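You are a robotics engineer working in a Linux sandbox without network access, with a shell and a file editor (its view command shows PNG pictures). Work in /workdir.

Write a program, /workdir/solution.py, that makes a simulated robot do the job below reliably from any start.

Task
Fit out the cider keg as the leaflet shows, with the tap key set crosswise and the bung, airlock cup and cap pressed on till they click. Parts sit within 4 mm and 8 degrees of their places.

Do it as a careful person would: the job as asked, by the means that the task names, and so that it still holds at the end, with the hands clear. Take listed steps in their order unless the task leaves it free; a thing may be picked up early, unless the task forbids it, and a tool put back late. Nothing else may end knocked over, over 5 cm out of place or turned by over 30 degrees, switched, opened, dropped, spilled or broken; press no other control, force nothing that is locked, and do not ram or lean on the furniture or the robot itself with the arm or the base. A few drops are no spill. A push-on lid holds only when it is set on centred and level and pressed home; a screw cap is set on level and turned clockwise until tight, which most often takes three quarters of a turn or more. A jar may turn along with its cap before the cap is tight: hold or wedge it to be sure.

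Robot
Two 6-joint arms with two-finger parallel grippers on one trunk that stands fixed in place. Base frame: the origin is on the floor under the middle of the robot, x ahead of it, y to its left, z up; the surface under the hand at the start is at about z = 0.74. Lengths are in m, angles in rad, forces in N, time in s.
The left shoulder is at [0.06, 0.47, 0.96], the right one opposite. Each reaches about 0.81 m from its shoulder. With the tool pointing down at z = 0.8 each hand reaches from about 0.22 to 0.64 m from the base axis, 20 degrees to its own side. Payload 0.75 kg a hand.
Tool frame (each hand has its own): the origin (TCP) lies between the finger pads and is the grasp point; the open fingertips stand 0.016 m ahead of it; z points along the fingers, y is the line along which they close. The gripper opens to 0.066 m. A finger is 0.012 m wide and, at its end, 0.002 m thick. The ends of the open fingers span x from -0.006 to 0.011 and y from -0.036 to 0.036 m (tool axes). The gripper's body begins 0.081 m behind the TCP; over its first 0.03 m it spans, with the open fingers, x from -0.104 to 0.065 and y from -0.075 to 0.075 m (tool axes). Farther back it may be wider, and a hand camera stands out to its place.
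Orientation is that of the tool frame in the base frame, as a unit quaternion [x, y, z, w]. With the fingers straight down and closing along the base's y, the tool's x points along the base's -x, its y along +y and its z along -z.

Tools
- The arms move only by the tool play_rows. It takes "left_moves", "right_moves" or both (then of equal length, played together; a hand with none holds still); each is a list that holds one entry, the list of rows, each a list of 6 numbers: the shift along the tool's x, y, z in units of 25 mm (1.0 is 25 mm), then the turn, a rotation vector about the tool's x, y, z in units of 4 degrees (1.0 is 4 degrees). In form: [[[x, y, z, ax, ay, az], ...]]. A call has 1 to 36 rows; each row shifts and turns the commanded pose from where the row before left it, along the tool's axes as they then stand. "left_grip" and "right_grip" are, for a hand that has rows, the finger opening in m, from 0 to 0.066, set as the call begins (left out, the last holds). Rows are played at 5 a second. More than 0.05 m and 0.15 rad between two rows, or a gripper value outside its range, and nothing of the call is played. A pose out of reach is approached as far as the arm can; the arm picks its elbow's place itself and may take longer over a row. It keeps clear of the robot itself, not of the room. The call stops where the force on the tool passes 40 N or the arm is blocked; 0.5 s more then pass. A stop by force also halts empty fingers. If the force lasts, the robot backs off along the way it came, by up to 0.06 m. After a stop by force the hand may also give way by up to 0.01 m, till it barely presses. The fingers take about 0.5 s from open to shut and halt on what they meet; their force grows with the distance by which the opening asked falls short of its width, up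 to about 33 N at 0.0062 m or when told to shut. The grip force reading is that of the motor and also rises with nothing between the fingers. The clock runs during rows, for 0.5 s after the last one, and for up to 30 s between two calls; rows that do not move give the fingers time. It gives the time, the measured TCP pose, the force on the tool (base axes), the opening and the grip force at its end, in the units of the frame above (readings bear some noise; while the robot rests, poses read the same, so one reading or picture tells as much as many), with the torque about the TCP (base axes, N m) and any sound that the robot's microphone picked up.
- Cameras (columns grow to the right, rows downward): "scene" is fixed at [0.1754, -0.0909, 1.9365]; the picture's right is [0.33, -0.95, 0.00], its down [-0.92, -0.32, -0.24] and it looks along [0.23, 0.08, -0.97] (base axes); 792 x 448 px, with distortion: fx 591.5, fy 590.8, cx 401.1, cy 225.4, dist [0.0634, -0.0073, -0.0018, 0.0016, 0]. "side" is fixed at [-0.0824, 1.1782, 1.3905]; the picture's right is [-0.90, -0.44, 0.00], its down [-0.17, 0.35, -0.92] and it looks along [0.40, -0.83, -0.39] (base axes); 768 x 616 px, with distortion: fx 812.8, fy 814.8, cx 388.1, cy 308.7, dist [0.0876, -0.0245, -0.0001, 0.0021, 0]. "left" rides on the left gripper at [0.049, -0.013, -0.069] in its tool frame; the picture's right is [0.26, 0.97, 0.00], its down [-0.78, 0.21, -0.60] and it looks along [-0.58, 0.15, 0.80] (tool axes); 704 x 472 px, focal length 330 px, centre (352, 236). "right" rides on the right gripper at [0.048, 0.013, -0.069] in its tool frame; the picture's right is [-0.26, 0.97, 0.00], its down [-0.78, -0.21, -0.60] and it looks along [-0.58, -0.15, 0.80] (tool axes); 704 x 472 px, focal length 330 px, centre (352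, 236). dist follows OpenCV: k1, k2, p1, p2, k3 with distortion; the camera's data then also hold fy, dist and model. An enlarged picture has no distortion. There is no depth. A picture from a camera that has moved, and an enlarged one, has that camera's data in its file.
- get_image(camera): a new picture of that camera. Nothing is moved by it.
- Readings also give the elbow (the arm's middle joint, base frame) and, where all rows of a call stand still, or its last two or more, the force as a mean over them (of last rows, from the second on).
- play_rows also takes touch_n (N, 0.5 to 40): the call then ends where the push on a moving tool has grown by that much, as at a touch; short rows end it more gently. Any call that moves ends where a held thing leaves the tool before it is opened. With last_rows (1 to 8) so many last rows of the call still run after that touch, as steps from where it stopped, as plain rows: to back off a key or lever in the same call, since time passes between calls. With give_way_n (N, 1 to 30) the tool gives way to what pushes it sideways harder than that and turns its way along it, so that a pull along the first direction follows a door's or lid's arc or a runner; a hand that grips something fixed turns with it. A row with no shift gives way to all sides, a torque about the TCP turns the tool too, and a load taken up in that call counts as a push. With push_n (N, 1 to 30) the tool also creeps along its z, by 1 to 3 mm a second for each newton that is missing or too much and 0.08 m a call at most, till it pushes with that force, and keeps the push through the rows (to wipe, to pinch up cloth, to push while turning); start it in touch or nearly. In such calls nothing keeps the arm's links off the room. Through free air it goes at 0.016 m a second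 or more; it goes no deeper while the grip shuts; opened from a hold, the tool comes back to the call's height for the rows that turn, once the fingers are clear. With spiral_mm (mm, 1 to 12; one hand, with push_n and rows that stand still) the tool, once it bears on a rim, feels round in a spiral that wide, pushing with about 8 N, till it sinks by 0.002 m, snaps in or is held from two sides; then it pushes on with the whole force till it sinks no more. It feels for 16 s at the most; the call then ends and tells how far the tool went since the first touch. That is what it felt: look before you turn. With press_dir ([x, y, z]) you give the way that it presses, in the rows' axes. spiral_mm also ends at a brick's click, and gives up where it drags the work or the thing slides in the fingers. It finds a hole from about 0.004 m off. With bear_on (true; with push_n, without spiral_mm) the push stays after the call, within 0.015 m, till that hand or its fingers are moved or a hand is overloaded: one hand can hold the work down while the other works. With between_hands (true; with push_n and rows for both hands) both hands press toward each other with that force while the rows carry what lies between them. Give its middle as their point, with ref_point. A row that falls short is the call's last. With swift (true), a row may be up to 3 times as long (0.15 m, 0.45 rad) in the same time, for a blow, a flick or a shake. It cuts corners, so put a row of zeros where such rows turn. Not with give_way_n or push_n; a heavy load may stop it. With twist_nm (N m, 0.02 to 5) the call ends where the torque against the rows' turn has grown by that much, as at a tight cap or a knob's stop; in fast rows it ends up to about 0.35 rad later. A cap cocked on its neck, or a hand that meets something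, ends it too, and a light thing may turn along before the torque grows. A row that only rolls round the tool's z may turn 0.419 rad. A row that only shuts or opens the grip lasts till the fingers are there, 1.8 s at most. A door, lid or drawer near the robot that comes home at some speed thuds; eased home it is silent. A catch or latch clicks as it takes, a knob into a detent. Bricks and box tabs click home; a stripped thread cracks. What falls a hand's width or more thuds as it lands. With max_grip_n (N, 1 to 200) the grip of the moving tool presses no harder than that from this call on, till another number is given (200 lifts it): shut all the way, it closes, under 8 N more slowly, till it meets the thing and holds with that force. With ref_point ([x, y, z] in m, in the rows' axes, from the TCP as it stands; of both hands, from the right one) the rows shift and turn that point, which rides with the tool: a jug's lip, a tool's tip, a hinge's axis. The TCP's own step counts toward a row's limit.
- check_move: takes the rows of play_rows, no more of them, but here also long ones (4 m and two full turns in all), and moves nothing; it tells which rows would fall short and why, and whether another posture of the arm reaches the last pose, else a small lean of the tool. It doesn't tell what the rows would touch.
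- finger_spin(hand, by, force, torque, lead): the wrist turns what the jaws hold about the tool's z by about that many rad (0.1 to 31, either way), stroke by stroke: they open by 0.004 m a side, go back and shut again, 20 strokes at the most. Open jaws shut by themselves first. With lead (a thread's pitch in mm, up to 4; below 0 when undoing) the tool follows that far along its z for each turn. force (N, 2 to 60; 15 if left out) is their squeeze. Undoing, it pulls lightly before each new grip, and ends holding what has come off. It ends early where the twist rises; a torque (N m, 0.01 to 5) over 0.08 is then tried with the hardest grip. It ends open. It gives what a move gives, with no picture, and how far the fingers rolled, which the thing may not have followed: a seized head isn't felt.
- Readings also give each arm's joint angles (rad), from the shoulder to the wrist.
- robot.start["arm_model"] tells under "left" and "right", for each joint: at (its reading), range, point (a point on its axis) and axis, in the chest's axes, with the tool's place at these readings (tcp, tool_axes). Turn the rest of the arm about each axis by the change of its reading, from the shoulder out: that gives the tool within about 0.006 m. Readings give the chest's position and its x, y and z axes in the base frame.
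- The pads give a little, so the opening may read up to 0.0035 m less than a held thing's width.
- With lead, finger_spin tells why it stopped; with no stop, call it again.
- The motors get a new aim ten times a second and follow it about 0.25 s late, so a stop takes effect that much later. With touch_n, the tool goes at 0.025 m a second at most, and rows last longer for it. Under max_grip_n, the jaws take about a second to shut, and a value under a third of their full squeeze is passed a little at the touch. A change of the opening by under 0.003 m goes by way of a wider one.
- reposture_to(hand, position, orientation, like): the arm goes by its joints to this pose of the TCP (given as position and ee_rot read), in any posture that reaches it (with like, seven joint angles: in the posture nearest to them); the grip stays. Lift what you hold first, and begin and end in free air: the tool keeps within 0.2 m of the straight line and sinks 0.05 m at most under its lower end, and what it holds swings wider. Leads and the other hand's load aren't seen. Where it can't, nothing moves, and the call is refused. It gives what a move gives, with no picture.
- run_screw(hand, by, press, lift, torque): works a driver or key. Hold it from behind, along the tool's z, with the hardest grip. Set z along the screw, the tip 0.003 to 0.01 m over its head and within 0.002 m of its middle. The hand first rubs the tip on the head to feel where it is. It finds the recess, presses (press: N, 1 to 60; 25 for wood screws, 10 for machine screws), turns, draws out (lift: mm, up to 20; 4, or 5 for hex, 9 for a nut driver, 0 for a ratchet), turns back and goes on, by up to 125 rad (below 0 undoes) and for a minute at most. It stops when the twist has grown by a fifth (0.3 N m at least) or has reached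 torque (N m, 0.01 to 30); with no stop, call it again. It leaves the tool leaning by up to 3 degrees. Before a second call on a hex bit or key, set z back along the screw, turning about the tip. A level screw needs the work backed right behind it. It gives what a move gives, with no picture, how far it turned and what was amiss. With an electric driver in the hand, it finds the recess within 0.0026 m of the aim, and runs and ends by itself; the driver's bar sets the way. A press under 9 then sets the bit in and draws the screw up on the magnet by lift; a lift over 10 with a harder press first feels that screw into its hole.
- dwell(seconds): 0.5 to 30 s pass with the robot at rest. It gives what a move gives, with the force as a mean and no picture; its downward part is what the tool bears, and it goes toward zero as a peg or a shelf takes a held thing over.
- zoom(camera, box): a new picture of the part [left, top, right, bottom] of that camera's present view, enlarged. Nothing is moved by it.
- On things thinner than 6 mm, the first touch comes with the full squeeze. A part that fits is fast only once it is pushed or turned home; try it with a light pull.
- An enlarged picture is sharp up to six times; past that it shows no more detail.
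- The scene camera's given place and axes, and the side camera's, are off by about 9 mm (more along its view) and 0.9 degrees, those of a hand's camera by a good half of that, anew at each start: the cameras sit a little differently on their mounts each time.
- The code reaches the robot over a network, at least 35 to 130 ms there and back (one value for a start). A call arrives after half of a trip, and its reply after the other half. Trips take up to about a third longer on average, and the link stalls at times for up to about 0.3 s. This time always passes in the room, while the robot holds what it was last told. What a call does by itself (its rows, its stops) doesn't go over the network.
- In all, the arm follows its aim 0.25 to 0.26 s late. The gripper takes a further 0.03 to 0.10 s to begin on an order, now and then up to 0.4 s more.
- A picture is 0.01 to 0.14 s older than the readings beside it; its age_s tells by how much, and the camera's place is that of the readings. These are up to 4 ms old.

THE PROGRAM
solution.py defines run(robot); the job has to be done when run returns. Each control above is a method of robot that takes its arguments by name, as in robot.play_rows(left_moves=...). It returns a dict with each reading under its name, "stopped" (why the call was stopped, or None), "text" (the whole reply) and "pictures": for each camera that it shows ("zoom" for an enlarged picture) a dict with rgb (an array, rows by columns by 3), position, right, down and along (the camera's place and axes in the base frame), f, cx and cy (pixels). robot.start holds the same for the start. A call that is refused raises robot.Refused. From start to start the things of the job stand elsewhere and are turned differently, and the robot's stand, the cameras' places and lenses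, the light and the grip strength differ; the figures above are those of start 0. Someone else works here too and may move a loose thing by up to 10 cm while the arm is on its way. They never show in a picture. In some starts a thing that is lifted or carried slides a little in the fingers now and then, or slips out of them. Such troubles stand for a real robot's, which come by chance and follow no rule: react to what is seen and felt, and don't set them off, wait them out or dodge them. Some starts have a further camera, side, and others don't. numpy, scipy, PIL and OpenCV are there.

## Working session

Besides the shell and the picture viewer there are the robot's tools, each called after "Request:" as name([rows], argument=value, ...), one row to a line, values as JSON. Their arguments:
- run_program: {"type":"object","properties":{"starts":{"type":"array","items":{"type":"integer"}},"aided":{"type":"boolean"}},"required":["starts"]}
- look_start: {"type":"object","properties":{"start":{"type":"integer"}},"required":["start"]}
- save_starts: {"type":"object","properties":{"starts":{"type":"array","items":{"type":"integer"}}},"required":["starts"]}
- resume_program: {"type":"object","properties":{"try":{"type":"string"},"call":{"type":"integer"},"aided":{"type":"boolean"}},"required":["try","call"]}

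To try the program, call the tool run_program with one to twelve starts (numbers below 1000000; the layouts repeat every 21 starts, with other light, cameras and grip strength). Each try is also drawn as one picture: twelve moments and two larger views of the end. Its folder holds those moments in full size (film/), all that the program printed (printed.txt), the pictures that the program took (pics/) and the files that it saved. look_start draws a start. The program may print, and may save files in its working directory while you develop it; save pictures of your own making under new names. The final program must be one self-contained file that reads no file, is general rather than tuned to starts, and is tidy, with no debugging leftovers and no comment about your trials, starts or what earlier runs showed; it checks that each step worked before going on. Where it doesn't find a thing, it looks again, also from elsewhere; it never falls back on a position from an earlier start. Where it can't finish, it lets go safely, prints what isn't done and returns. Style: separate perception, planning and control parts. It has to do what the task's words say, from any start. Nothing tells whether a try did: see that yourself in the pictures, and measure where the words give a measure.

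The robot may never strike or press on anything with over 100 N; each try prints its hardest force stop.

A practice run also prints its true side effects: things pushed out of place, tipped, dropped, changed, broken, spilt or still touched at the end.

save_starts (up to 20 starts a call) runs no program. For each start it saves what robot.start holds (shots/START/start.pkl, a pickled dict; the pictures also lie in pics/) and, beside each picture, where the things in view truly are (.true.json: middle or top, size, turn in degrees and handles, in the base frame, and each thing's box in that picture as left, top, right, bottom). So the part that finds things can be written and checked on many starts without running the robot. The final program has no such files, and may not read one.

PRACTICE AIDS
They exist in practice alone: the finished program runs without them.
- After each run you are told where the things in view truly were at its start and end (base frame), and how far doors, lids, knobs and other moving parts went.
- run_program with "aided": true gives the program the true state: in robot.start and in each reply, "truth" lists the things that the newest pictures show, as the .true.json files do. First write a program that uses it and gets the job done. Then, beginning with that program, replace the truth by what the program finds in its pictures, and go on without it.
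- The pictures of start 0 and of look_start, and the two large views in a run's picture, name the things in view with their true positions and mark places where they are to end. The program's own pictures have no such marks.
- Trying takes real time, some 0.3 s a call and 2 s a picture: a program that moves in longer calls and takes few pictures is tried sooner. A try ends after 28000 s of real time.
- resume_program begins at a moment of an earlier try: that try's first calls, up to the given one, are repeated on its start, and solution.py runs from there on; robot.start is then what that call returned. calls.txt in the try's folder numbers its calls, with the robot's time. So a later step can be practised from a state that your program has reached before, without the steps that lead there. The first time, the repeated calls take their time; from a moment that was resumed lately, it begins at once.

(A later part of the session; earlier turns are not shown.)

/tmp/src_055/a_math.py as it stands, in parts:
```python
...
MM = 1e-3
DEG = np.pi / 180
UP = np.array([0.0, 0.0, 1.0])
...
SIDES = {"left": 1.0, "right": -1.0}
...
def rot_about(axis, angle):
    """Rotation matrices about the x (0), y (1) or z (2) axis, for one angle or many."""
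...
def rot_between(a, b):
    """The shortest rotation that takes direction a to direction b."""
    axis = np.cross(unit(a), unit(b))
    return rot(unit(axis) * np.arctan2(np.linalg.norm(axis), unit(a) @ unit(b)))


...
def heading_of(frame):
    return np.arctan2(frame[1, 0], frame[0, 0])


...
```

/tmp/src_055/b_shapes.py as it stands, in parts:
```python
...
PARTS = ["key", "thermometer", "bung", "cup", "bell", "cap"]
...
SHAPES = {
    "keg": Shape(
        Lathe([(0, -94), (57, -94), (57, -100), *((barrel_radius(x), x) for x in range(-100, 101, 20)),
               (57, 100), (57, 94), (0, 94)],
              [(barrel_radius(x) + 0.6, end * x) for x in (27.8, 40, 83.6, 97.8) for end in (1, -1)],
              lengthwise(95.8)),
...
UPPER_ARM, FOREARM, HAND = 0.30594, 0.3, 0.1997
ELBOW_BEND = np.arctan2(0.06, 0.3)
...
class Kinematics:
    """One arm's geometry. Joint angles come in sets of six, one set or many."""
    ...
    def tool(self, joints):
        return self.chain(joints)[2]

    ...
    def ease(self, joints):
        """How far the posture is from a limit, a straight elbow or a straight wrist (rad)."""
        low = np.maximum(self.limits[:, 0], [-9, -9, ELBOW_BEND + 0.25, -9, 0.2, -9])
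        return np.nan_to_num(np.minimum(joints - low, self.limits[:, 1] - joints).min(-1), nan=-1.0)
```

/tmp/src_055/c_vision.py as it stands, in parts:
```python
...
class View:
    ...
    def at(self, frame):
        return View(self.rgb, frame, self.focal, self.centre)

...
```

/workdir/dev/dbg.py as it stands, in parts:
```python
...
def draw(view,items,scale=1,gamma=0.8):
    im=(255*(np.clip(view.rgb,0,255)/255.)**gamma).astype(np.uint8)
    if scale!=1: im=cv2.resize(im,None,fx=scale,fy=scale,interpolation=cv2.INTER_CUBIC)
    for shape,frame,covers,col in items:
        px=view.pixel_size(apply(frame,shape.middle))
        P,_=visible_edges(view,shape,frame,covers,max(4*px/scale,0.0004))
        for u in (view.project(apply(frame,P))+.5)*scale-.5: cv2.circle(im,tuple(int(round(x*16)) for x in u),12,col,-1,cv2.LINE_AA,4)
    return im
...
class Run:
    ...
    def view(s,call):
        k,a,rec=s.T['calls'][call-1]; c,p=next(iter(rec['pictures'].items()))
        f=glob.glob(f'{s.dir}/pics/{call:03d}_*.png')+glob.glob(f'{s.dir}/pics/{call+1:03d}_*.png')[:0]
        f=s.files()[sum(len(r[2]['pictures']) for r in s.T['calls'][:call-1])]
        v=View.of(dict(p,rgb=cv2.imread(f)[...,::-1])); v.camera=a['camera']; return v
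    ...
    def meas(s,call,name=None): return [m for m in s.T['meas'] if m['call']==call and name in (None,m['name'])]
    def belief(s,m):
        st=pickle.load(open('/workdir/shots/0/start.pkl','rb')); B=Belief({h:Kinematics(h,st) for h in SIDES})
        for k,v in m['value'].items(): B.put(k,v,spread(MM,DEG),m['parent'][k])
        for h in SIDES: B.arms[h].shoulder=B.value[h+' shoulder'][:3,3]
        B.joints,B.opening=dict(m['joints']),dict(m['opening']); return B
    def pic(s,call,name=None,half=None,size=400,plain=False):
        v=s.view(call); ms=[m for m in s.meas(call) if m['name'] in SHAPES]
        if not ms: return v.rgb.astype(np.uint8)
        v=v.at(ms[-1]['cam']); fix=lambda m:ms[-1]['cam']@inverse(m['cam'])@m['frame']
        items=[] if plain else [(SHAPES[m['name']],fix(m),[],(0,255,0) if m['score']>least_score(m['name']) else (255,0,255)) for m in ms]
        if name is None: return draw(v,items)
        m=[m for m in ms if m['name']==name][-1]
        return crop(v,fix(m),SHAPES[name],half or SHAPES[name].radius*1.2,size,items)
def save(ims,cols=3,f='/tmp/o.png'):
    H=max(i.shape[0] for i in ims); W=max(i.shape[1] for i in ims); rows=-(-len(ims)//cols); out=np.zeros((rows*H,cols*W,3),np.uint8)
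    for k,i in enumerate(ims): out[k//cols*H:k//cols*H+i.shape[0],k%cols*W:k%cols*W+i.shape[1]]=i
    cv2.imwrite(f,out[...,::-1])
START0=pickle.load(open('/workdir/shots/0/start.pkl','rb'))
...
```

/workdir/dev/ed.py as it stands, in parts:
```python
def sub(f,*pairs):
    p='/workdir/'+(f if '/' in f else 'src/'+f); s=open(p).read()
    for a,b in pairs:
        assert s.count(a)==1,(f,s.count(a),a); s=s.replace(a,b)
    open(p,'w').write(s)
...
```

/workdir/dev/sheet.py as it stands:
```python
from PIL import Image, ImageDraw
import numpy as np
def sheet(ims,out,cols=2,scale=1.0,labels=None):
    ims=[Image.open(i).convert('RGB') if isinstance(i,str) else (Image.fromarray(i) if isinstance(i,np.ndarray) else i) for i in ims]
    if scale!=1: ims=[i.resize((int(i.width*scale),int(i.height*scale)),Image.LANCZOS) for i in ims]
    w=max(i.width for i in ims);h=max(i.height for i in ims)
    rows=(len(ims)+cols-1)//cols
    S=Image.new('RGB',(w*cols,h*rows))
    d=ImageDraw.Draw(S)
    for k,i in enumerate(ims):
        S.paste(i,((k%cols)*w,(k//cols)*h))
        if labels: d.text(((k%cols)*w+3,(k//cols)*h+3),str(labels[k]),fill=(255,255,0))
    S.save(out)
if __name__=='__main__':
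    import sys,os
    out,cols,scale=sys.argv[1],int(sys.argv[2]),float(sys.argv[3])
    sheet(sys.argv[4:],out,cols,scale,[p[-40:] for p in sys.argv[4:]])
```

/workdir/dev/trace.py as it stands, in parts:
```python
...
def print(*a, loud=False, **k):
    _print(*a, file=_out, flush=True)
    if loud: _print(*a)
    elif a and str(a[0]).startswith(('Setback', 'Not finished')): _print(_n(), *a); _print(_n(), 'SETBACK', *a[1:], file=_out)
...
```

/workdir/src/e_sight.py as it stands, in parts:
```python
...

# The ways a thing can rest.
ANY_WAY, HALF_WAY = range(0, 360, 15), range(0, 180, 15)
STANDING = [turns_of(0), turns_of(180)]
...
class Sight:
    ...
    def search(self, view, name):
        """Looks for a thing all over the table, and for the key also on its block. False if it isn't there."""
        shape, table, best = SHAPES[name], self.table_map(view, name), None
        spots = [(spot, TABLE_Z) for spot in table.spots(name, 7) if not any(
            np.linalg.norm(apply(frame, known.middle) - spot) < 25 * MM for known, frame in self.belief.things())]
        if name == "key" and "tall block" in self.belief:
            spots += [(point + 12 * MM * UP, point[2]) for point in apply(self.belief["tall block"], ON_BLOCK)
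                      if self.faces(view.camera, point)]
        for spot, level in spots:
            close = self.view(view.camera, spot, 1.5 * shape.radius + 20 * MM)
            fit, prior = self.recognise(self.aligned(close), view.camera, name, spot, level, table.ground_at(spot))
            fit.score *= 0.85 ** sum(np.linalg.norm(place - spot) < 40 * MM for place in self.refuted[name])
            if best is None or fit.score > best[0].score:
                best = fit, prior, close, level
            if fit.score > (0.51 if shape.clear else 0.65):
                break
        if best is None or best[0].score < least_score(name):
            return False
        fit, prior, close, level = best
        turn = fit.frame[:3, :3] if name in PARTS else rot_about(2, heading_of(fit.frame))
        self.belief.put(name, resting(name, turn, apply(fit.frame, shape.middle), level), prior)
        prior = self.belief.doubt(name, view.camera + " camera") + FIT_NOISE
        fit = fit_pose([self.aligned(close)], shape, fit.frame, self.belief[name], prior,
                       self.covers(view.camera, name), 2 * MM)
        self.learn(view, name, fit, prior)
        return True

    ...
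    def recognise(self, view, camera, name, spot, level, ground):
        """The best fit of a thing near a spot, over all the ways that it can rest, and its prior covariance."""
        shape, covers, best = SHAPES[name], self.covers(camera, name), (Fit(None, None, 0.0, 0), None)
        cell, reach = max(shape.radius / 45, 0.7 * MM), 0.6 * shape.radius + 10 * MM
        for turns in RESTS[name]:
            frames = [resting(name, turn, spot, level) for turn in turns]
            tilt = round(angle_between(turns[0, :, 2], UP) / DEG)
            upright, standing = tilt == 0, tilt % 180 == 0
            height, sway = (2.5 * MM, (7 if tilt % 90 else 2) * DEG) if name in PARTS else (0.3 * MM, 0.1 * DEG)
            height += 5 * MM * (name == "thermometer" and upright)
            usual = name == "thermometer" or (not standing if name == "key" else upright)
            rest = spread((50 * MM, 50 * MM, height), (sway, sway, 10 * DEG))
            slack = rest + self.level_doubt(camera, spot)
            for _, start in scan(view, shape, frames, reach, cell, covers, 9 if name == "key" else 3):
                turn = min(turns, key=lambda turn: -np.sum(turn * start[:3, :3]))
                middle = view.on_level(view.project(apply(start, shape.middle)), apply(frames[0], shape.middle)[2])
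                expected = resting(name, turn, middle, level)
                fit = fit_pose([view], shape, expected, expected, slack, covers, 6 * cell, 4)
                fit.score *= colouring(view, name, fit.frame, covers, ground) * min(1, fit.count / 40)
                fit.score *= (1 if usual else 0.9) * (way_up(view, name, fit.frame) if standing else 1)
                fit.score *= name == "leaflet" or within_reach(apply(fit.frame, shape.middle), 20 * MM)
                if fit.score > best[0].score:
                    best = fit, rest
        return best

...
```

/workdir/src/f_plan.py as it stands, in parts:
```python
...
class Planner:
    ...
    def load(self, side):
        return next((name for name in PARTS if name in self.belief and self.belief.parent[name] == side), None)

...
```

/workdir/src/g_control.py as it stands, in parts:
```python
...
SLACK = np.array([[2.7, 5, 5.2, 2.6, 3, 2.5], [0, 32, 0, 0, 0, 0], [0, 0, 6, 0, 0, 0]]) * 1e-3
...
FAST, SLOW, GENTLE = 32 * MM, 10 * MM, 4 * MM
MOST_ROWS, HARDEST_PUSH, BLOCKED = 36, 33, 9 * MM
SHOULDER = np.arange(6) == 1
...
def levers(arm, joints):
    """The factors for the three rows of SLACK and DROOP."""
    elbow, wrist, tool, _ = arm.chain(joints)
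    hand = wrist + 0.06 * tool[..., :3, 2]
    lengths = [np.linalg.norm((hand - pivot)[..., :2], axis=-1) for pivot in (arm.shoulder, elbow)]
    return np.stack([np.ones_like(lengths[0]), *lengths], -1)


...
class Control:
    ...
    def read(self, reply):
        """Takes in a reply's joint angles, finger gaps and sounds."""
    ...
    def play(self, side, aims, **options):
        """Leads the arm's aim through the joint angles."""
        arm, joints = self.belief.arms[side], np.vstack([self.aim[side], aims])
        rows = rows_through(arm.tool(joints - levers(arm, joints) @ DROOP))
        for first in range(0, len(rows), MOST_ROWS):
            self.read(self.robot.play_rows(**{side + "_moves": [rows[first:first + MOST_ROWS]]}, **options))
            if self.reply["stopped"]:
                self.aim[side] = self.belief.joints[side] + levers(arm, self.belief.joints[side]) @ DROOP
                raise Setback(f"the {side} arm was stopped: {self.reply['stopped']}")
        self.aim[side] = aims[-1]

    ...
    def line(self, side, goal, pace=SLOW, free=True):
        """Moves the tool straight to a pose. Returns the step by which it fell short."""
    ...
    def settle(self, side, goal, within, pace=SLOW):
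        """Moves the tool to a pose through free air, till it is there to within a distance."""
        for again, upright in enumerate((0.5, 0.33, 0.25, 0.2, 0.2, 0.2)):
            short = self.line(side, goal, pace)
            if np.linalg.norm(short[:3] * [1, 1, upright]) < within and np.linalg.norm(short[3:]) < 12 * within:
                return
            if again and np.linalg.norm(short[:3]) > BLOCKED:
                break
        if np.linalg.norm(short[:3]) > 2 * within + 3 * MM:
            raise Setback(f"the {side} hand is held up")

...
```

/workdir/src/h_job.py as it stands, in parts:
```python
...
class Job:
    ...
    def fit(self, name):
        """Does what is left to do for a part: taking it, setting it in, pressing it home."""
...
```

```bash
cd /workdir; sed -n '/#29[0-9] /,/#31[0-9] t=/p' runs/056_start212/log.txt | grep -vE "see " | cut -c1-330 | head -24; python - <<'EOF'
exec(open('/workdir/dev/dbg.py').read())
R=Run('056_start212')
for c in (299,300,301):
    k,a,r=R.T['calls'][c-1]; print(c,k,len(a.get('right_moves',[[]])[0]),r.get('time'),r.get('stopped')); 
    if k=='play_rows': print(r['text'][:900])
m=[m for m in R.T['moves'] if m['call']==301][0]; np.set_printoptions(precision=2); print(m['q0'],m['q']); print(m['path'][::max(1,len(m['path'])//12)]); print(m['path'][-1])
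R=Run('056_start214')
save([R.pic(362,'cap',0.04,400),R.pic(365,'cap',0.04,400),R.pic(365,'cap',0.04,400,plain=True)],3)
EOF
grep -E "cap" runs/056_start214/log.txt | head -40 | cut -c1-120
```

```text
   #290 move r 386mm short[-0.8 1.1 -0.1][0.1 -0.0 0.3] F[-8.5 -0.9 0.3]
   #292 move r 58mm short[-0.7 0.3 1.5][-0.2 0.1 -0.3] F[0.7 -1.0 3.3]
   #294 move r 34mm short[1.7 -1.6 0.4][-0.2 -0.5 0.1] F[-7.0 -2.2 3.3]
   #296 move r 20mm short[0.1 0.1 0.4][0.1 -0.0 0.3] F[-7.4 -1.4 3.1]
   #297 grip r 0 -> 21.4 F33
   #298 move r 45mm short[-1.2 -1.7 -0.9][0.3 0.1 -0.1] F[-1.5 -0.3 -5.9]
#299 t=406 INSERT bell o44 c0.1
   #301 move r 358mm short[283.2 193.4 -155.3][-18.5 29.6 -24.7] F[1.5 0.9 -5.0]
      bell in seat: [-206.0 238.9 314.6] tilt [-25.7 19.8] sd [0.9 0.9 0.7]
Setback: the right arm doesn't reach
#303 SETBACK the right arm doesn't reach
#303 t=413 GET_CLEAR
   #304 grip l 24 -> 23.5 F0
#304 t=414 SURVEY
   #305 move r 387mm short[-1.0 -6.7 0.8][-0.8 1.2 -1.0] F[0.7 0.0 3.8]
#313 t=419 SEARCH_BY_HAND
299 get_image 0 None None
300 play_rows 36 412.1 None
time: 412.1
left_position: [0.2445, 0.6168, 1.079]
left_ee_rot: [-0.24, 0.97, 0.01, -0.024]
left_contact_force: [0.8, 0.3, 0.0]
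left_moment: [0.01, 0.01, -0.01]
left_finger_gap: 0.0145
left_grasp_force: 0.1
left_joint angles: [-0.639, -0.38, 0.0, 1.894, -0.038, 1.667, -0.159]
left_elbow: [0.0149, 0.4359, 1.2608]
right_position: [0.1646, -0.3153, 1.3119]
right_ee_rot: [-0.501, 0.68, 0.201, 0.496]
right_contact_force: [0.9, 0.7, -5.4]
right_moment: [0.08, -0.13, -0.17]
right_finger_gap: 0.0214
right_grasp_force: 33.3
right_joint angles: [0.077, -0.929, 0.0, 1.726, 0.826, 1.491, -0.871]
right_elbow: [-0.1439, -0.4859, 1.1871]
right hand out of reach, approached as far as the arm can: row 20 (row 20: the arm can't take that pose from this posture; short by 0.006 m and 0.017 rad)
right joints allow a turn about the tool's z of: [4.014, -2.269]
chest position: [-0.0, 0.0, 0.96]
chest axes: [[1
301 play_rows 8 412.9 None
time: 412.9
left_position: [0.2445, 0.6168, 1.079]
left_ee_rot: [-0.24, 0.97, 0.01, -0.024]
left_contact_force: [0.6, 1.8, -0.4]
left_moment: [0.0, -0.01, 0.01]
left_finger_gap: 0.0145
left_grasp_force: 0.1
left_joint angles: [-0.639, -0.38, 0.0, 1.894, -0.038, 1.667, -0.159]
left_elbow: [0.0149, 0.4359, 1.2608]
right_position: [0.1647, -0.3156, 1.3123]
right_ee_rot: [-0.501, 0.679, 0.201, 0.497]
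right_contact_force: [1.5, 0.9, -5.0]
right_moment: [-0.02, -0.04, -0.12]
right_finger_gap: 0.0214
right_grasp_force: 32.9
right_joint angles: [0.038, -0.929, 0.0, 1.726, 0.853, 1.508, -0.89]
right_elbow: [-0.1441, -0.478, 1.187]
right hand out of reach, approached as far as the arm can: row 1 (row 1: the arm can't take that pose from this posture; short by 0.029 m and 0.035 rad)
right joints allow a turn about the tool's z of: [4.014, -2.269]
chest position: [-0.0, 0.0, 0.96]
chest axes: [[1.0,
[ 0.17  0.43  1.86  0.73  0.87 -1.88] [ 0.04 -0.93  1.73  0.85  1.51 -0.89]
[[ 0.17  0.43  1.86  0.73  0.87 -1.88]
 [ 0.08  0.11  2.04  0.82  0.86 -1.94]
 [-0.01 -0.22  2.22  0.92  0.85 -2.01]
 [ 0.07 -0.38  2.17  0.85  0.92 -1.78]
 [ 0.21 -0.53  2.05  0.73  1.01 -1.45]
 [ 0.35 -0.68  1.93  0.61  1.11 -1.13]
 [ 0.49 -0.83  1.82  0.49  1.2  -0.8 ]
 [ 0.63 -0.98  1.7   0.37  1.3  -0.47]
 [ 0.77 -1.13  1.58  0.25  1.39 -0.15]
 [ 0.81 -1.    1.47  0.19  1.42 -0.03]
 [ 0.78 -0.67  1.35  0.15  1.4  -0.03]
 [ 0.76 -0.34  1.23  0.12  1.38 -0.03]
 [ 0.73 -0.01  1.11  0.08  1.36 -0.03]]
[ 0.71  0.26  1.01  0.05  1.34 -0.03]
   #10 search scene cap [406.3 -231.7 754.2] tilt 4
   #113 see s/cap 0.96 n118 d[-0.1 -0.0 -0.7][-0.1 0.1 0.1] sd[0.6 0.6 2.4]
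   #183 see s/cap 0.96 n118 d[-0.1 0.0 -0.6][-0.0 0.0 -0.0] sd[0.5 0.6 2.2]
   #235 see s/cap 0.96 n118 d[-0.1 0.0 -0.5][-0.0 0.0 -0.0] sd[0.5 0.5 2.1]
   #305 see s/cap 0.96 n118 d[-0.1 -0.0 -0.5][-0.0 0.0 0.0] sd[0.5 0.5 1.9]
   #357 see s/cap 0.96 n118 d[-0.1 0.0 -0.4][0.0 0.0 -0.0] sd[0.5 0.5 1.9]
#359 t=474 FIT cap
#359 t=474 PICK cap
#359 t=474 GRASP cap R x0 z17 w42 p30 o64 c0.7
   #362 see r/cap 0.45 n153 d[0.3 -0.0 0.8][-0.0 -0.2 0.2] sd[0.8 0.9 1.9]
   #363 see r/cap 0.53 n153 d[1.4 -0.3 0.1][0.3 -0.5 0.1] sd[3.0 3.2 2.3]
   #365 see r/cap 0.43 n146 d[0.0 0.1 0.1][-0.0 -0.2 -0.1] sd[0.6 0.6 0.7]
   #366 see r/cap 0.45 n146 d[0.2 0.2 0.5][0.0 -0.4 -0.5] sd[2.4 2.8 1.4]
Setback: the cap is not where it was
#366 SETBACK the cap is not where it was
   #376 search scene cap [398.8 -230.5 754.1] tilt 4
#378 t=490 FIT cap
#378 t=490 PICK cap
#378 t=490 GRASP cap R x0 z17 w42 p30 o64 c0.7
   #381 see r/cap 0.64 n153 d[1.1 0.1 -0.5][0.5 -3.7 8.2] sd[3.0 3.2 2.9]
   #383 see r/cap 0.81 n145 d[1.1 -0.2 0.3][0.2 -0.7 0.0] sd[0.9 0.8 0.7]
   #385 see r/cap 0.84 n140 d[0.3 -0.1 0.4][0.1 -0.2 0.4] sd[0.6 0.6 0.5]
   #391 see r/cap 0.84 n122 d[0.1 -0.1 0.5][-0.0 -0.1 -0.0] sd[1.3 0.6 1.1]
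#391 t=511 INSERT cap o64 c0.1
   #393 see r/cap 0.84 n122 d[-0.0 -0.1 -0.1][-0.0 0.0 -0.0] sd[1.2 1.9 2.0]
   #394 see s/cap 0.49 n14 d[-2.1 -0.5 0.2][-0.2 0.3 -0.1] sd[1.3 0.9 1.4]
      cap in seat: [-1.5 -1.9 118.0] tilt [-0.3 0.2] sd [1.3 0.8 1.3]
   #396 see r/cap 0.81 n122 d[-0.0 -0.0 -0.0][-0.1 0.0 -0.0] sd[1.2 1.9 2.0]
   #397 see s/cap 0.00 n0 d[0.0 0.0 0.0][0.0 0.0 0.0] sd[1.0 0.7 1.2]
      cap in seat: [-0.5 -0.8 70.2] tilt [0.1 -0.7] sd [0.9 0.6 1.0]
   #399 see r/cap 0.84 n122 d[0.0 0.0 0.0][0.0 -0.1 -0.0] sd[1.2 1.9 2.0]
      cap in seat: [-1.3 0.8 25.7] tilt [0.3 -0.3] sd [0.5 0.4 0.6]
#401 t=523 WATCH left cap
   #403 see r/cap 0.82 n123 d[-0.0 -0.0 0.1][0.1 0.0 0.0] sd[1.2 1.9 2.0]
   #404 see l/cap 0.80 n60 d[-0.7 -0.6 0.3][-0.2 0.2 -0.0] sd[0.6 0.6 0.7]
      cap in seat: [-1.2 -0.8 22.0] tilt [0.2 0.4] sd [0.3 0.4 0.4]
#404 t=529 ENTER right cap
   #409 see r/cap 0.80 n145 d[0.5 0.9 0.7][0.1 -0.2 0.0] sd[0.6 0.6 3.0]
   #410 see l/cap 0.81 n143 d[-0.1 -0.5 0.2][-0.1 0.1 -0.0] sd[0.6 0.6 0.7]
      cap in seat: [0.1 0.2 0.9] tilt [-0.2 0.0] sd [0.3 0.4 0.4]
```

View /tmp/o.png

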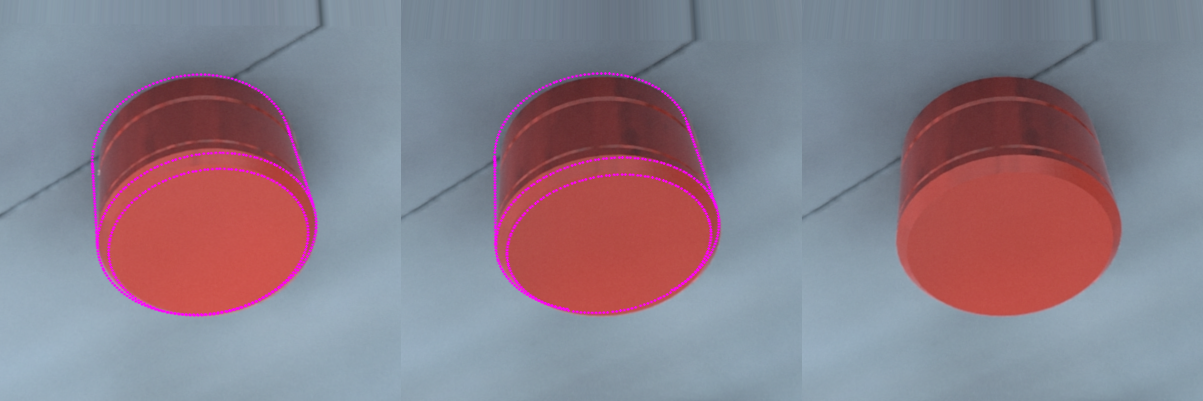

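```bash
cd /workdir; grep -n "    def path" -B1 -A48 src/f_plan.py; grep -n "    def room\|    def clearance\|^def gap" -A22 src/f_plan.py | head -70; python - <<'EOF'
import pickle,glob,re,numpy as np
for f in sorted(glob.glob('/workdir/runs/04[4-9]*/trace.pkl')+glob.glob('/workdir/runs/05[0126]*/trace.pkl')):
    T=pickle.load(open(f,'rb'))
    for i,(k,a,r) in enumerate(T['calls']):
        if k=='play_rows':
            for l in r['text'].split('\n'):
                if 'out of reach' in l or 'short by' in l:
                    s=l.split()[0]; print(f[14:27],i+1,l[:6],l[55:190],np.round(r[s+'_joint angles'],2)[[0,1,3,4,5,6]])
print([k for k in r.keys()])
EOF
```

```text
471-
472:    def path(self, side, goal, opening, wanted):
473-        """Joint waypoints to the goal that keep about the wanted clearance, or None."""
474-        arm, start, obstacles, cargo = self.arms[side], self.posture(side), self.surroundings(side), self.cargo(side)
475-        ends = self.clearance(side, np.array([start, goal]), opening, obstacles, cargo)
476-        low, high = arm.limits[:, 0] + 0.1, arm.limits[:, 1] - 0.1
477-
478-        def raised(joints, by):
479-            return np.clip(joints + by * np.array([0, -1, 0.25, 0, 0, 0]), low, high) if by else joints
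480-
481-        lifts = sorted(itertools.product((0, 0.15, 0.35, 0.7), repeat=2), key=sum)
482-        routes = [[start, raised(start, a), raised(goal, b), goal] for a, b in lifts]
483-        for _ in range(60):
484-            vias = [raised(q + self.random.normal(0, 0.25, 6), self.random.uniform(0.1, 0.9)) for q in (start, goal)]
485-            routes.append([start, *np.where(np.arange(6) == 4, np.maximum(vias, 0.3), vias), goal])
486-        for share in (1, 0.4):
487-            for route in routes:
488-                joints = np.vstack([np.linspace(a, b, 2 + int(np.abs(b - a).max() / 0.03))
489-                                    for a, b in zip(route, route[1:])])
490-                steps = np.linalg.norm(np.diff(arm.tool(joints)[:, :3, 3], axis=0), axis=1)
491-                gone = np.r_[0, np.cumsum(steps)]
492-                need = np.minimum(np.minimum(ends[0] - 2 * MM + 0.15 * share * gone,
493-                                             ends[1] - 2 * MM + 0.15 * share * (gone[-1] - gone)), share * wanted)
494-                if all((self.clearance(side, joints[part], opening, obstacles, cargo) >= need[part]).all()
495-                       for part in (slice(None, None, 5), slice(None))):
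496-                    return joints
497-        return None
108:def gap(centres, radii, obstacles):
109-    """For each set of balls, the least distance to the obstacles (shape, pose), up to 60 mm."""
110-    least = np.full(centres.shape[:-2], 60 * MM)
111-    for shape, frame in obstacles:
112-        near = np.linalg.norm(centres - apply(frame, shape.middle), axis=-1) < shape.radius + radii + least[..., None]
113-        distance = np.full(near.shape, np.inf)
114-        distance[near] = shape.distance(apply(inverse(frame), centres[near]), 0.11)
115-        least = np.minimum(least, (distance - radii).min(-1))
116-    return least
117-
118-
119-def padded(balls):
120-    """The radii of balls on the hand, grown with their distance from the fingertips."""
121-    return balls[:, 3] + 0.035 * np.maximum(np.linalg.norm(balls[:, :3], axis=1) - 25 * MM, 0)
122-
123-
124-def tightness(clearance):
125-    """The cost of passing a thing so closely."""
126-    return np.where(clearance > LEAST_CLEARANCE, 1.5 * np.maximum(1 - clearance / EASY_CLEARANCE, 0) ** 2, np.inf)
127-
128-
129-def hands_apart(taker, taken_opening, giver, held_opening):
130-    """The cost of the taker's tool coming to its poses beside the giver's, and of the giver leaving."""
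--
204:    def clearance(self, side, joints, opening, obstacles, cargo=()):
205-        """How far the arm, with a cargo, stays from the obstacles."""
206-        balls = np.vstack([hand_balls(round(opening / MM)), *cargo])
207-        elbow, wrist, tool, _ = self.arms[side].chain(joints)
208-        forearm = wrist[..., None, :] + np.linspace(0.15, 1, 6)[:, None] * (elbow - wrist)[..., None, :]
209-        return gap(np.concatenate([apply(tool, balls[:, :3]), forearm], -2), np.r_[padded(balls), [42 * MM] * 6],
210-                   obstacles)
211-
212-    def strain(self, side, tools):
213-        """The joints for sequences of poses (steps, ..., 4, 4) and how awkward each sequence is."""
214-        arm = self.arms[side]
215-        joints = arm.joints(tools)
216-        ease = arm.ease(joints).min(0)
217-        smooth = np.nan_to_num(np.abs(np.diff(joints, axis=0)).max((0, -1), initial=0), nan=9) < 1.0
218-        twist = np.nan_to_num(0.1 * joints[0, ..., 3] ** 2 + 0.03 * joints[0, ..., 5] ** 2)
219-        cramp = 2 * np.maximum(1 - ease / 0.5, 0) ** 2 + 60 * np.maximum(0.1 - ease, 0)
220-        return joints, np.where((ease > 0.025) & smooth, twist + cramp, np.inf)
221-
222-    def rate(self, side, tools, width, obstacles, lifted=None, load=()):
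223-        """The cost and the finger opening for reaching each tool pose along its z.
224-
225-        lifted: where the tool goes with the load, given as pieces; only the shut hand has to fit there.
226-        """
044_start76/t 175 right  an: row 7 (row 7: joint 2 at its end (1 is at the shoulder); short by 0.003 m and 0.0 rad) [ 1.18  1.23  0.63 -0.28  0.5   0.28]
047_start4/tr 175 left h n: row 2 (row 2: the arm would meet the robot's body; short by 0.005 m and 0.0 rad) [ 1.3   0.42  2.14 -1.45  1.13 -0.65]
051_start116/ 96 left h n: row 1 (row 1: the arm can't take that pose from this posture; short by 0.027 m and 0.052 rad) [-0.94 -0.96  1.77  0.11  1.28 -0.68]
056_start212/ 300 right  an: row 20 (row 20: the arm can't take that pose from this posture; short by 0.006 m and 0.017 rad) [ 0.08 -0.93  1.73  0.83  1.49 -0.87]
056_start212/ 301 right  an: row 1 (row 1: the arm can't take that pose from this posture; short by 0.029 m and 0.035 rad) [ 0.04 -0.93  1.73  0.85  1.51 -0.89]
['stopped', 'text', '5.99 times; it has an f, cx and cy of its own', 'pictures']
```

```bash
cd /workdir; dev/build.sh >/dev/null; (timeout 560 python dev/bench.py "range(21)" q > /tmp/bench_a.txt 2>&1 &) ; sleep 3; cat > /tmp/e6.py <<'EOF'
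exec(open('/workdir/dev/ed.py').read())
sub('e_sight.py',
("""        turn = fit.frame[:3, :3] if name in PARTS else rot_about(2, heading_of(fit.frame))
""","""        turn = fit.frame[:3, :3]
        if prior[3, 3] < DEG ** 2:  # it stands on a flat end
            turn = rot_between(turn[:, 2], np.sign(turn[2, 2]) * UP) @ turn
"""),
("""            height, sway = (2.5 * MM, (7 if tilt % 90 else 2) * DEG) if name in PARTS else (0.3 * MM, 0.1 * DEG)
            height += 5 * MM * (name == "thermometer" and upright)
""","""            height, sway = (2.5 * MM, SWAYS.get(tilt, 7) * DEG) if name in PARTS else (0.3 * MM, 0.1 * DEG)
            if name == "thermometer" and upright:  # it is propped or hangs on something
                height, sway = 7.5 * MM, 2 * DEG
"""),
("""# The ways a thing can rest.
""","""# The ways a thing can rest, and by how many degrees a part may be off the tilts that are well defined.
SWAYS = {0: 0.6, 90: 2, 180: 0.6}
"""))
sub('b_shapes.py',
('''        """How far the posture is from a limit, a straight elbow or a straight wrist (rad)."""
        low = np.maximum(self.limits[:, 0], [-9, -9, ELBOW_BEND + 0.25, -9, 0.2, -9])
        return np.nan_to_num(np.minimum(joints - low, self.limits[:, 1] - joints).min(-1), nan=-1.0)''',
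'''        """How far the posture is from a limit, a straight elbow or wrist, or the wrist over the shoulder (rad)."""
        low = np.maximum(self.limits[:, 0], [-9, -9, ELBOW_BEND + 0.25, -9, 0.2, -9])
        out = UPPER_ARM * np.sin(joints[..., 1] + ELBOW_BEND) + FOREARM * np.sin(joints[..., 1] + joints[..., 2])
        margin = np.minimum(joints - low, self.limits[:, 1] - joints).min(-1)
        return np.nan_to_num(np.minimum(margin, out / 0.1 - 0.5), nan=-1.0)'''))
sub('f_plan.py',
("""        for share in (1, 0.4):
            for route in routes:
                joints = np.vstack([np.linspace(a, b, 2 + int(np.abs(b - a).max() / 0.03))
                                    for a, b in zip(route, route[1:])])
                steps""","""        paths = [np.vstack([np.linspace(a, b, 2 + int(np.abs(b - a).max() / 0.03)) for a, b in zip(route, route[1:])])
                 for route in routes]
        paths = [joints for joints in paths if arm.ease(joints).min() > min(*arm.ease(joints[[0, -1]]), 0) - 0.02]
        for share in (1, 0.4):
            for joints in paths:
                steps"""))
sub('g_control.py',
("""            if self.reply["stopped"]:
""","""            astray = "out of reach" in self.reply["text"] and np.abs(self.belief.joints[side] - aims[-1]).max() > 0.1
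            if self.reply["stopped"] or astray:
"""),
("""was stopped: {self.reply['stopped']}")""","""was stopped: {self.reply['stopped'] or 'out of reach'}")"""))
EOF
python /tmp/e6.py; head -12 dev/bench.py; cat dev/simall.sh; grep -n "def rot_between" -A8 src/a_math.py
```

```text
exec(open('/workdir/dev/dbg.py').read())
LAY=pickle.load(open('/workdir/dev/layouts.pkl','rb'))
class Rec:
    def __init__(s,n):
        s.D=pickle.load(open(sorted(glob.glob(f'/workdir/runs/*_start{n}/data.pkl'))[-1 if n>20 else 0],'rb')) if n>20 else scene_data(n)
        s.start=s.D.get('start') or pickle.load(open(f'/workdir/shots/{n}/start.pkl','rb')); o=s.D['out']; s.Refused=KeyError
        s.own=[v for k,v in o.items() if k not in('one','tiles','full')]
        s.src=sorted([o['one'],*o['tiles'],*s.own],key=lambda p:p['f']); s.one=o['one']; s.n=0
    def zoom(s,camera,box):
        s.n+=1; one=s.one; H,W=one['rgb'].shape[:2]; m=W/(box[2]-box[0])
        if m<1.05: return dict(pictures=dict(zoom=one))
        p=dict(one,f=one['f']*m,cx=(one['cx']-box[0])*m,cy=(one['cy']-box[1])*m); v=View.of(p); c=v.eye+v.rays(v.size/2)
cd /workdir; (python dev/sim.py "[n for n in ${1:-range(21)}][0::2]" > /tmp/a.txt 2>&1 & python dev/sim.py "[n for n in ${1:-range(21)}][1::2]" > /tmp/b.txt 2>&1; wait); cat /tmp/a.txt /tmp/b.txt | sort -n | sed 's/ o[0-9]* / /g; s/ x0 / /g' | cut -c1-${2:-330}
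60:def rot_between(a, b):
61-    """The shortest rotation that takes direction a to direction b."""
62-    axis = np.cross(unit(a), unit(b))
63-    return rot(unit(axis) * np.arctan2(np.linalg.norm(axis), unit(a) @ unit(b)))
64-
65-
66-def pose(position=(0, 0, 0), rotation=np.eye(3)):
67-    position, rotation = np.asarray(position, float), np.asarray(rotation, float)
68-    out = np.zeros(np.broadcast_shapes(position.shape[:-1], rotation.shape[:-2]) + (4, 4))
```

```bash
cd /workdir; timeout 560 python dev/bench.py "range(21)" q > /tmp/bench_b.txt 2>&1; paste -d'\n' /tmp/bench_a.txt /tmp/bench_b.txt | sed 's/keg [0-9.]* lea [0-9.]* tal [0-9.]* low [0-9.]*//' | cut -c1-140
```

```text
0  key bun 0.92 cap 0.90 bel 0.83 the 0.73 cup 0.52
0  key bun 0.92 cap 0.90 bel 0.83 the 0.73 cup 0.52
1  key bun 0.96 cap 0.90 bel 0.81 the 0.93 cup 0.66
1  key bun 0.96 cap 0.90 bel 0.81 the 0.88 cup 0.65
2  key bun 0.93 cap 0.93 bel 0.85 the 0.86 cup 0.67
2  key bun 0.94 cap 0.93 bel 0.85 the 0.85 cup 0.67
3  key bun 0.96 cap 0.87 bel 0.89 the 0.90 cup 0.64
3  key bun 0.96 cap 0.88 bel 0.88 the 0.90 cup 0.64
4  key bun 0.92 cap 0.91 bel 0.84 the 0.71 cup 0.58
4  key bun 0.91 cap 0.91 bel 0.84 the 0.71 cup 0.58
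5  key bun 0.95 cap 0.93 bel 0.80 the 0.87 cup 0.61
5  key bun 0.95 cap 0.93 bel 0.79 the 0.87 cup 0.62
6  key bun 0.86 cap 0.95 bel 0.91 the 0.89 cup 0.67
6  key bun 0.87 cap 0.95 bel 0.91 the 0.89 cup 0.67
7  key bun 0.96 cap 0.94 bel 0.82 the 0.85 cup 0.72
7  key bun 0.96 cap 0.94 bel 0.82 the 0.85 cup 0.72
8  key bun 0.92 cap 0.94 bel 0.93 the 0.86 cup 0.57
8  key bun 0.92 cap 0.94 bel 0.93 the 0.86 cup 0.57
9 keg 0.93 lea 0.83#2 tal 0.92 low 0.82 key bun 0.95 cap 0.89 bel 0.87 the 0.85 cup 0.57
9 keg 0.93 lea 0.83#2 tal 0.92 low 0.82 key bun 0.95 cap 0.90 bel 0.87 the 0.85 cup 0.57
10  key bun 0.94 cap 0.92 bel 0.85 the 0.86 cup 0.68
10  key bun 0.93 cap 0.92 bel 0.85 the 0.86 cup 0.67
11  key bun 0.94 cap 0.93 bel 0.89 the 0.87 cup 0.60
11  key bun 0.95 cap 0.93 bel 0.89 the 0.87 cup 0.60
12  key bun 0.94 cap 0.91 bel 0.89 the 0.84 cup 0.55
12  key bun 0.94 cap 0.90 bel 0.89 the 0.84 cup 0.55
13  key bun 0.94 cap 0.89 bel 0.88 the 0.80 cup 0.65
13  key bun 0.93 cap 0.89 bel 0.87 the 0.81 cup 0.65
14  key bun 0.94 cap 0.94 bel 0.83 the 0.82#2 cup 0.67
14  key bun 0.94 cap 0.94 bel 0.84 the 0.82#2 cup 0.66
15  key bun 0.96 cap 0.89 bel 0.84 the 0.82 cup 0.72
15  key bun 0.96 cap 0.89 bel 0.84 the 0.82 cup 0.72
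16  key bun 0.94 cap 0.92 bel 0.87 the 0.88 cup 0.58
16  key bun 0.94 cap 0.92 bel 0.87 the 0.88 cup 0.58
17  key bun 0.96 cap 0.90 bel 0.88 the 0.79 cup 0.64
17  key bun 0.96 cap 0.90 bel 0.88 the 0.79 cup 0.64
18  key bun 0.95 cap 0.92 bel 0.90 the 0.99 cup 0.68
18  key bun 0.94 cap 0.94 bel 0.90 the 0.99 cup 0.68
19  key bun 0.95 cap 0.93 bel 0.88 the 0.91 cup 0.61
19  key bun 0.95 cap 0.93 bel 0.89 the 0.91 cup 0.61
20  key bun 0.92 cap 0.94 bel 0.86 the 0.81 cup 0.66
20  key bun 0.91 cap 0.94 bel 0.86 the 0.80 cup 0.66
```

```bash
cd /workdir; python - <<'EOF'
import json,glob,collections
c=collections.defaultdict(set)
for f in glob.glob('/workdir/shots/*/pics/000_scene.true.json'):
    d=json.load(open(f)); d=d if isinstance(d,list) else d.get('things',d)
    for t in d: c[t['name']].add(round(t.get('tilt',0)))
print({k:sorted(v) for k,v in c.items()})
EOF
cat > /tmp/sl.py <<'EOF'
exec(open('/workdir/dev/dbg.py').read())
rows=[]
for f in sorted(glob.glob('/workdir/runs/05[0126]*/trace.pkl')):
    T=pickle.load(open(f,'rb'))
    for side in SIDES:
        A=Kinematics(side,START0); prev=None
        for m in T['moves']:
            if m['side']!=side: continue
            d=m['path'][-1]-m['q0']; sl=(levers(A,m['q0'])@SLACK)
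            lead0=m['aim0']-m['q0']; small=np.linalg.norm(A.tool(m['path'][-1])[:3,3]-A.tool(m['q0'])[:3,3])<0.015
            swing=(np.clip(lead0+8*d,-sl,sl)-lead0)[1]/sl[1]
            over=(m['q']-m['path'][-1])[1]*np.sign(d[1])
            cur=dict(run=f[14:26]+side[0],call=m['call'],small=small and m['free'],swing=abs(swing),over=over*1e3,d=d[1]*1e3,prev=prev,sl=sl[1]*1e3)
            rows.append(cur); prev=cur
S=[r for r in rows if r['small']]
print(len(S))
for lo,hi in ((0,.3),(.3,1),(1,1.6),(1.6,3)):
    o=np.array([r['over'] for r in S if lo<=r['swing']<hi]); print('swing',lo,hi,len(o),'mean %.1f sd %.1f'%(o.mean(),o.std()),np.percentile(o,[1,5,50,95,99]))
Rv=[r for r in S if r['swing']>1.2]
P=np.array([(r['prev']['over'],r['over']) for r in Rv if r['prev'] and r['prev']['small'] and r['prev']['swing']>1.2 and r['prev']['call']==r['call']-1])
print('consecutive reversals',len(P),np.corrcoef(P.T)[0,1],P.mean(0),np.polyfit(P[:,0],P[:,1],1))
by=collections.defaultdict(list) if 'collections' in globals() else __import__('collections').defaultdict(list)
for r in Rv: by[r['run']].append(r['over'])
M=np.array([(np.mean(v),np.std(v,ddof=1),len(v)) for v in by.values() if len(v)>4]); print('per-run mean sd',M[:,0].std(),'within',np.sqrt((M[:,1]**2).mean()),'n',M[:,2].mean())
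for k in ('056_start210r','056_start211r','056_start219r'): print(k,np.round(by[k],0))
for lo,hi in ((10,18),(18,21),(21,24),(24,40)):
    o=np.array([r['over'] for r in Rv if lo<=r['sl']<hi]); print('slack',lo,hi,len(o),'mean %.1f sd %.1f'%(o.mean(),o.std()))
for lo,hi in ((0,5),(5,8),(8,12),(12,40)):
  for sg in (1,-1):
    o=np.array([r['over'] for r in Rv if lo<=r['d']*sg<hi]); print('size',sg*lo,sg*hi,len(o),'mean %.1f sd %.1f'%(o.mean(),o.std()))
EOF
python /tmp/sl.py
```

```text
{'oak keg': [0], 'tap key': [0], 'dial thermometer': [1, 4, 74, 180], 'airlock bell': [0], 'bored bung': [0], 'airlock cup': [0], 'airlock cap': [0], 'low fitting block': [0], 'tall fitting block': [0], 'leaflet': [0]}
1943
swing 0 0.3 849 mean 0.6 sd 3.0 [-6.19 -3.54  0.46  5.91  7.64]
swing 0.3 1 563 mean -1.1 sd 2.7 [-6.44 -4.26 -1.59  4.45  9.24]
swing 1 1.6 264 mean -2.3 sd 3.0 [-8.75 -5.97 -3.13  3.93  5.91]
swing 1.6 3 267 mean -0.4 sd 4.3 [-8.67 -6.34 -0.98  7.45 10.95]
consecutive reversals 50 0.5974266678168108 [ 6.21 -1.39] [ 0.89 -6.93]
per-run mean sd 1.7751659851859423 within 3.986442221086401 n 7.7894736842105265
056_start210r [10. -3. 13. -4.  4. -4. -2. -0.  0. -4.  9.  1.]
056_start211r [ 5. -3.  8. -3. -6. -3. -5. -3.]
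056_start219r [ 9.  1. -4. -9.]
slack 10 18 29 mean -2.4 sd 2.2
slack 18 21 88 mean -1.7 sd 2.8
slack 21 24 243 mean -1.0 sd 4.3
slack 24 40 65 mean -0.5 sd 5.2
size 0 5 72 mean -2.7 sd 3.1
size 0 -5 124 mean -3.2 sd 2.4
size 5 8 59 mean 2.1 sd 3.4
size -5 -8 79 mean -0.3 sd 4.4
size 8 12 33 mean -0.0 sd 4.3
size -8 -12 18 mean -0.8 sd 2.9
size 12 40 25 mean 0.3 sd 4.6
size -12 -40 15 mean 0.5 sd 6.7
```

```bash
cd /workdir; cat > /tmp/e7.py <<'EOF'
exec(open('/workdir/dev/ed.py').read())
sub('g_control.py',
("""        for again, upright in enumerate((0.5, 0.33, 0.25, 0.2, 0.2, 0.2)):
            short = self.line(side, goal, pace)
""","""        short = np.zeros(6)
        for upright in (0.5, 0.33, 0.25, 0.2, 0.2, 0.2, 0.2):
            before, short = short, self.line(side, goal, pace)
"""),
("""            if again and np.linalg.norm(short[:3]) > BLOCKED:
""","""            if before[:3] @ short[:3] > BLOCKED ** 2:
"""),
("36, 33, 9 * MM","36, 33, 8.5 * MM"))
EOF
python /tmp/e7.py; dev/build.sh; timeout 570 bash dev/simall.sh "range(21)" 210
```

```text
2590 solution.py
0 17s key L z40 w44 p15 c1.1 | W1 d405 e40 0s | the L z25 w6 p155 c9.0 | the R z70 w40 p60 c1.9 | W1 d353 e52 0s | bun L z30 w36 p30 c0.5 | W1 d319 e33 0s | cup R z58 w36 p50 c0.8 | W1 d265 e43 0s | bel R z41 w
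1 20s the L z70 w40 p30 c1.1 | KEY_TURNING l [0. 0.] 45 c4.8 | key L x-15 z40 w12 p40 c4.2 | W1 d306 e57 0s | the L z70 w40 p30 c0.4 | W1 d356 e34 0s | bun L z30 w36 p30 c0.6 | W1 d322 e35 0s | cup L z58 w36 p4
2 11s key L x-15 z40 w12 p40 c3.8 | W1 d343 e58 0s | the L z25 w6 p180 c7.2 | the R z70 w40 p30 c0.1 | W1 d411 e14 0s | bun R z30 w36 p40 c1.1 | W1 d309 e34 0s | cup R z58 w36 p30 c0.3 | W1 d401 e28 0s | bel R 
3 17s key L z40 w44 p15 c1.1 | W1 d368 e54 0s | the L z25 w6 p145 c8.2 | the R z70 w40 p30 c0.1 | W1 d407 e48 0s | bun L z30 w36 p30 c0.5 | W1 d376 e45 0s | cup R z58 w36 p30 c0.6 | W1 d335 e50 0s | bel R z41 w
4 21s key L x-15 z40 w12 p40 c10.9 | key R x-15 z40 w12 p60 c3.5 | W1 d325 e37 0s | the L z25 w6 p180 c7.2 | the R z70 w40 p40 c0.2 | W1 d346 e52 0s | bun L z30 w36 p30 c1.4 | W1 d274 e43 0s | cup R z58 w36 p30
5 15s KEY_TURNING l [0. 0.] 25 c4.9 | key L x-15 z40 w12 p45 c3.8 | W1 d314 e56 0s | the L z25 w6 p180 c7.2 | the R z70 w40 p30 c0.1 | W1 d316 e36 0s | bun L z30 w36 p30 c0.5 | W1 d283 e47 0s | cup R z58 w36 p3
6 16s KEY_TURNING l [0. 0.] -70 c9.8 | key L x-15 z40 w12 p60 c9.4 | W1 d295 e60 0s | the L z25 w6 p180 c7.2 | the R z70 w40 p30 c0.1 | W1 d300 e31 0s | bun L z30 w36 p30 c0.8 | W1 d313 e50 0s | cup R z58 w36 p
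7 12s key L z40 w44 p15 c1.1 | W1 d344 e56 0s | the L z25 w6 p-155 c7.2 | the R z70 w40 p30 c0.1 | W1 d506 e33 0s | bun L z30 w36 p30 c0.5 | W1 d364 e47 0s | cup L z58 w36 p30 c0.2 | W1 d374 e51 0s | bel L z41 
8 12s key L x15 z40 w12 p-30 c12.3 | key R x-15 z40 w12 p40 c4.0 | W1 d500 e25 0s | the L z25 w6 p155 c7.5 | the R z70 w40 p45 c0.3 | W1 d382 e40 0s | bun L z30 w36 p40 c0.6 | W1 d334 e35 0s | cup R z58 w36 p40
9 18s SHOVING l [  0. -48.] 23 c6.1 | key L x-15 z40 w12 p50 c4.1 | W1 d416 e18 0s | the L z25 w6 p155 c7.6 | the R z70 w40 p50 c0.5 | W1 d334 e54 0s | bun L z30 w36 p30 c0.5 | W1 d416 e16 0s | cup L z58 w36 p3
10 10s KEY_TURNING l [0. 0.] -25 c4.0 | key L z40 w44 p50 c3.1 | W1 d301 e60 0s | the L z25 w6 p180 c7.2 | the R z70 w40 p40 c0.2 | W1 d539 e23 0s | bun R z30 w36 p40 c1.3 | W1 d514 e12 0s | cup R z58 w36 p30 c
11 15s SHOVING l [  0. -39.] -13 c15.2 | key L x-15 z40 w12 p40 c12.4 | key R x-15 z40 w12 p60 c4.3 | W1 d362 e26 0s | the L z25 w6 p180 c7.3 | the R z70 w40 p40 c0.2 | W1 d340 e52 0s | bun L z30 w36 p40 c0.6 |
12 9s key L z40 w44 p30 c1.4 | W1 d341 e49 0s | the L z25 w6 p180 c7.5 | the R z70 w40 p45 c0.4 | W1 d376 e28 0s | bun L z30 w36 p50 c1.2 | W1 d255 e32 0s | cup R z58 w36 p40 c0.4 | W1 d300 e33 0s | bel R z41 w
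13 12s key L x-15 z40 w12 p45 c12.4 | key R x-15 z40 w12 p60 c3.8 | W1 d550 e49 0s | the L z25 w6 p180 c8.2 | the R z70 w40 p60 c1.2 | W1 d347 e49 0s | bun R z30 w36 p45 c0.8 | W1 d345 e24 0s | cup R z58 w36 p5
14 10s key L z40 w44 p-0 c1.8 | W1 d357 e43 0s | the L z70 w40 p70 c3.9 | W1 d300 e31 0s | bun L z30 w36 p30 c0.5 | W1 d297 e18 0s | cup L z58 w36 p30 c0.3 | W1 d283 e30 0s | bel L z41 w22 p45 c1.7 | W1 d311 e3
15 13s KEY_TURNING l [0. 0.] 25 c12.4 | key L x-15 z40 w12 p40 c11.3 | key R x-15 z40 w12 p60 c3.8 | W1 d367 e42 0s | the L z25 w6 p180 c7.4 | the R z70 w40 p45 c0.3 | W1 d313 e48 0s | bun L z30 w36 p50 c2.0 | 
16 12s KEY_TURNING l [0. 0.] -25 c5.4 | key L x-15 z40 w12 p50 c4.6 | W1 d421 e45 0s | the L z25 w6 p180 c7.1 | the R z70 w40 p30 c0.1 | W1 d328 e26 0s | bun L z30 w36 p40 c1.4 | W1 d284 e33 0s | cup R z58 w36 
17 13s KEY_TURNING l [0. 0.] -70 c11.5 | key L x-15 z40 w12 p40 c10.8 | key R x-15 z40 w12 p60 c3.4 | W1 d450 e48 0s | the L z25 w6 p180 c7.7 | the R z70 w40 p50 c0.7 | W1 d274 e42 0s | bun R z30 w36 p40 c1.5 |
18 10s the L z70 w40 p30 c0.4 | key L x-15 z40 w12 p40 c3.3 | W1 d318 e43 0s | the L z70 w40 p30 c0.2 | W1 d314 e48 0s | bun L z30 w36 p40 c1.3 | W1 d281 e29 0s | cup R z58 w36 p40 c0.4 | W1 d313 e40 0s | bel R
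19 20s SHOVING l [  0. -48.] 23 c7.1 | key L x-15 z40 w12 p50 c4.5 | W1 d299 e31 0s | the L z25 w6 p-145 c7.4 | the R z70 w40 p30 c0.1 | W1 d438 e40 0s | bun L z30 w36 p30 c0.5 | W1 d276 e42 0s | cup R z58 w36 
20 13s key L z40 w44 p15 c1.2 | W1 d378 e61 0s | the L z25 w6 p180 c7.2 | the R z70 w40 p30 c0.1 | W1 d516 e29 0s | bun L z30 w36 p30 c0.5 | W1 d314 e50 0s | cup L z58 w36 p30 c0.3 | W1 d256 e37 0s | bel R z41 
```

```bash
cd /workdir; grep -c "" /tmp/a.txt /tmp/b.txt; grep -ci "setback\|error\|fail" /tmp/a.txt /tmp/b.txt; sed -n '/#16 SETBACK/,/CALIBRATE right/p' runs/056_start212/log.txt | grep -E "l/keg|cal |fingers|s/keg" | cut -c1-120; cat > /tmp/v.py <<'EOF'
exec(open('/workdir/dev/dbg.py').read())
R=Run('056_start212')
m=R.meas(16)[0]; v=R.view(16).at(m['cam'])
a=draw(v,[(SHAPES['keg'],m['expected'],[],(255,255,0))]); b=R.pic(16)
save([a,b],2)
EOF
python /tmp/v.py
```

```text
/tmp/a.txt:11
/tmp/b.txt:10
/tmp/a.txt:0
/tmp/b.txt:0
   #21 see s/keg 0.89 n199 d[-0.0 0.1 0.9][0.1 0.0 -0.0] sd[1.2 1.1 1.5]
   fingers left True [-1.2 -1.6 -1.0][0.2 0.7 -0.1]
   #33 see l/keg 0.86 n192 d[21.0 15.0 -6.4][4.3 -4.5 -6.2] sd[31.0 24.8 15.3]
   #35 see l/keg 0.90 n186 d[-0.4 -6.6 8.5][-0.9 0.1 -0.9] sd[10.6 7.4 9.9]
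   #37 see l/keg 0.91 n191 d[-0.1 2.2 -2.2][0.2 0.1 -0.1] sd[2.7 2.1 1.8]
   #39 see l/keg 0.88 n171 d[-2.8 1.4 -3.4][0.3 0.2 -0.1] sd[1.7 1.7 1.7]
   #41 see l/keg 0.90 n174 d[-1.2 1.1 -1.0][0.0 -0.0 -0.1] sd[1.4 1.6 1.4]
   cal left shoulder [-6.1 -0.1 0.8] joints [-0.2 -0.1 0.1 2.0 -2.2 6.6]
```

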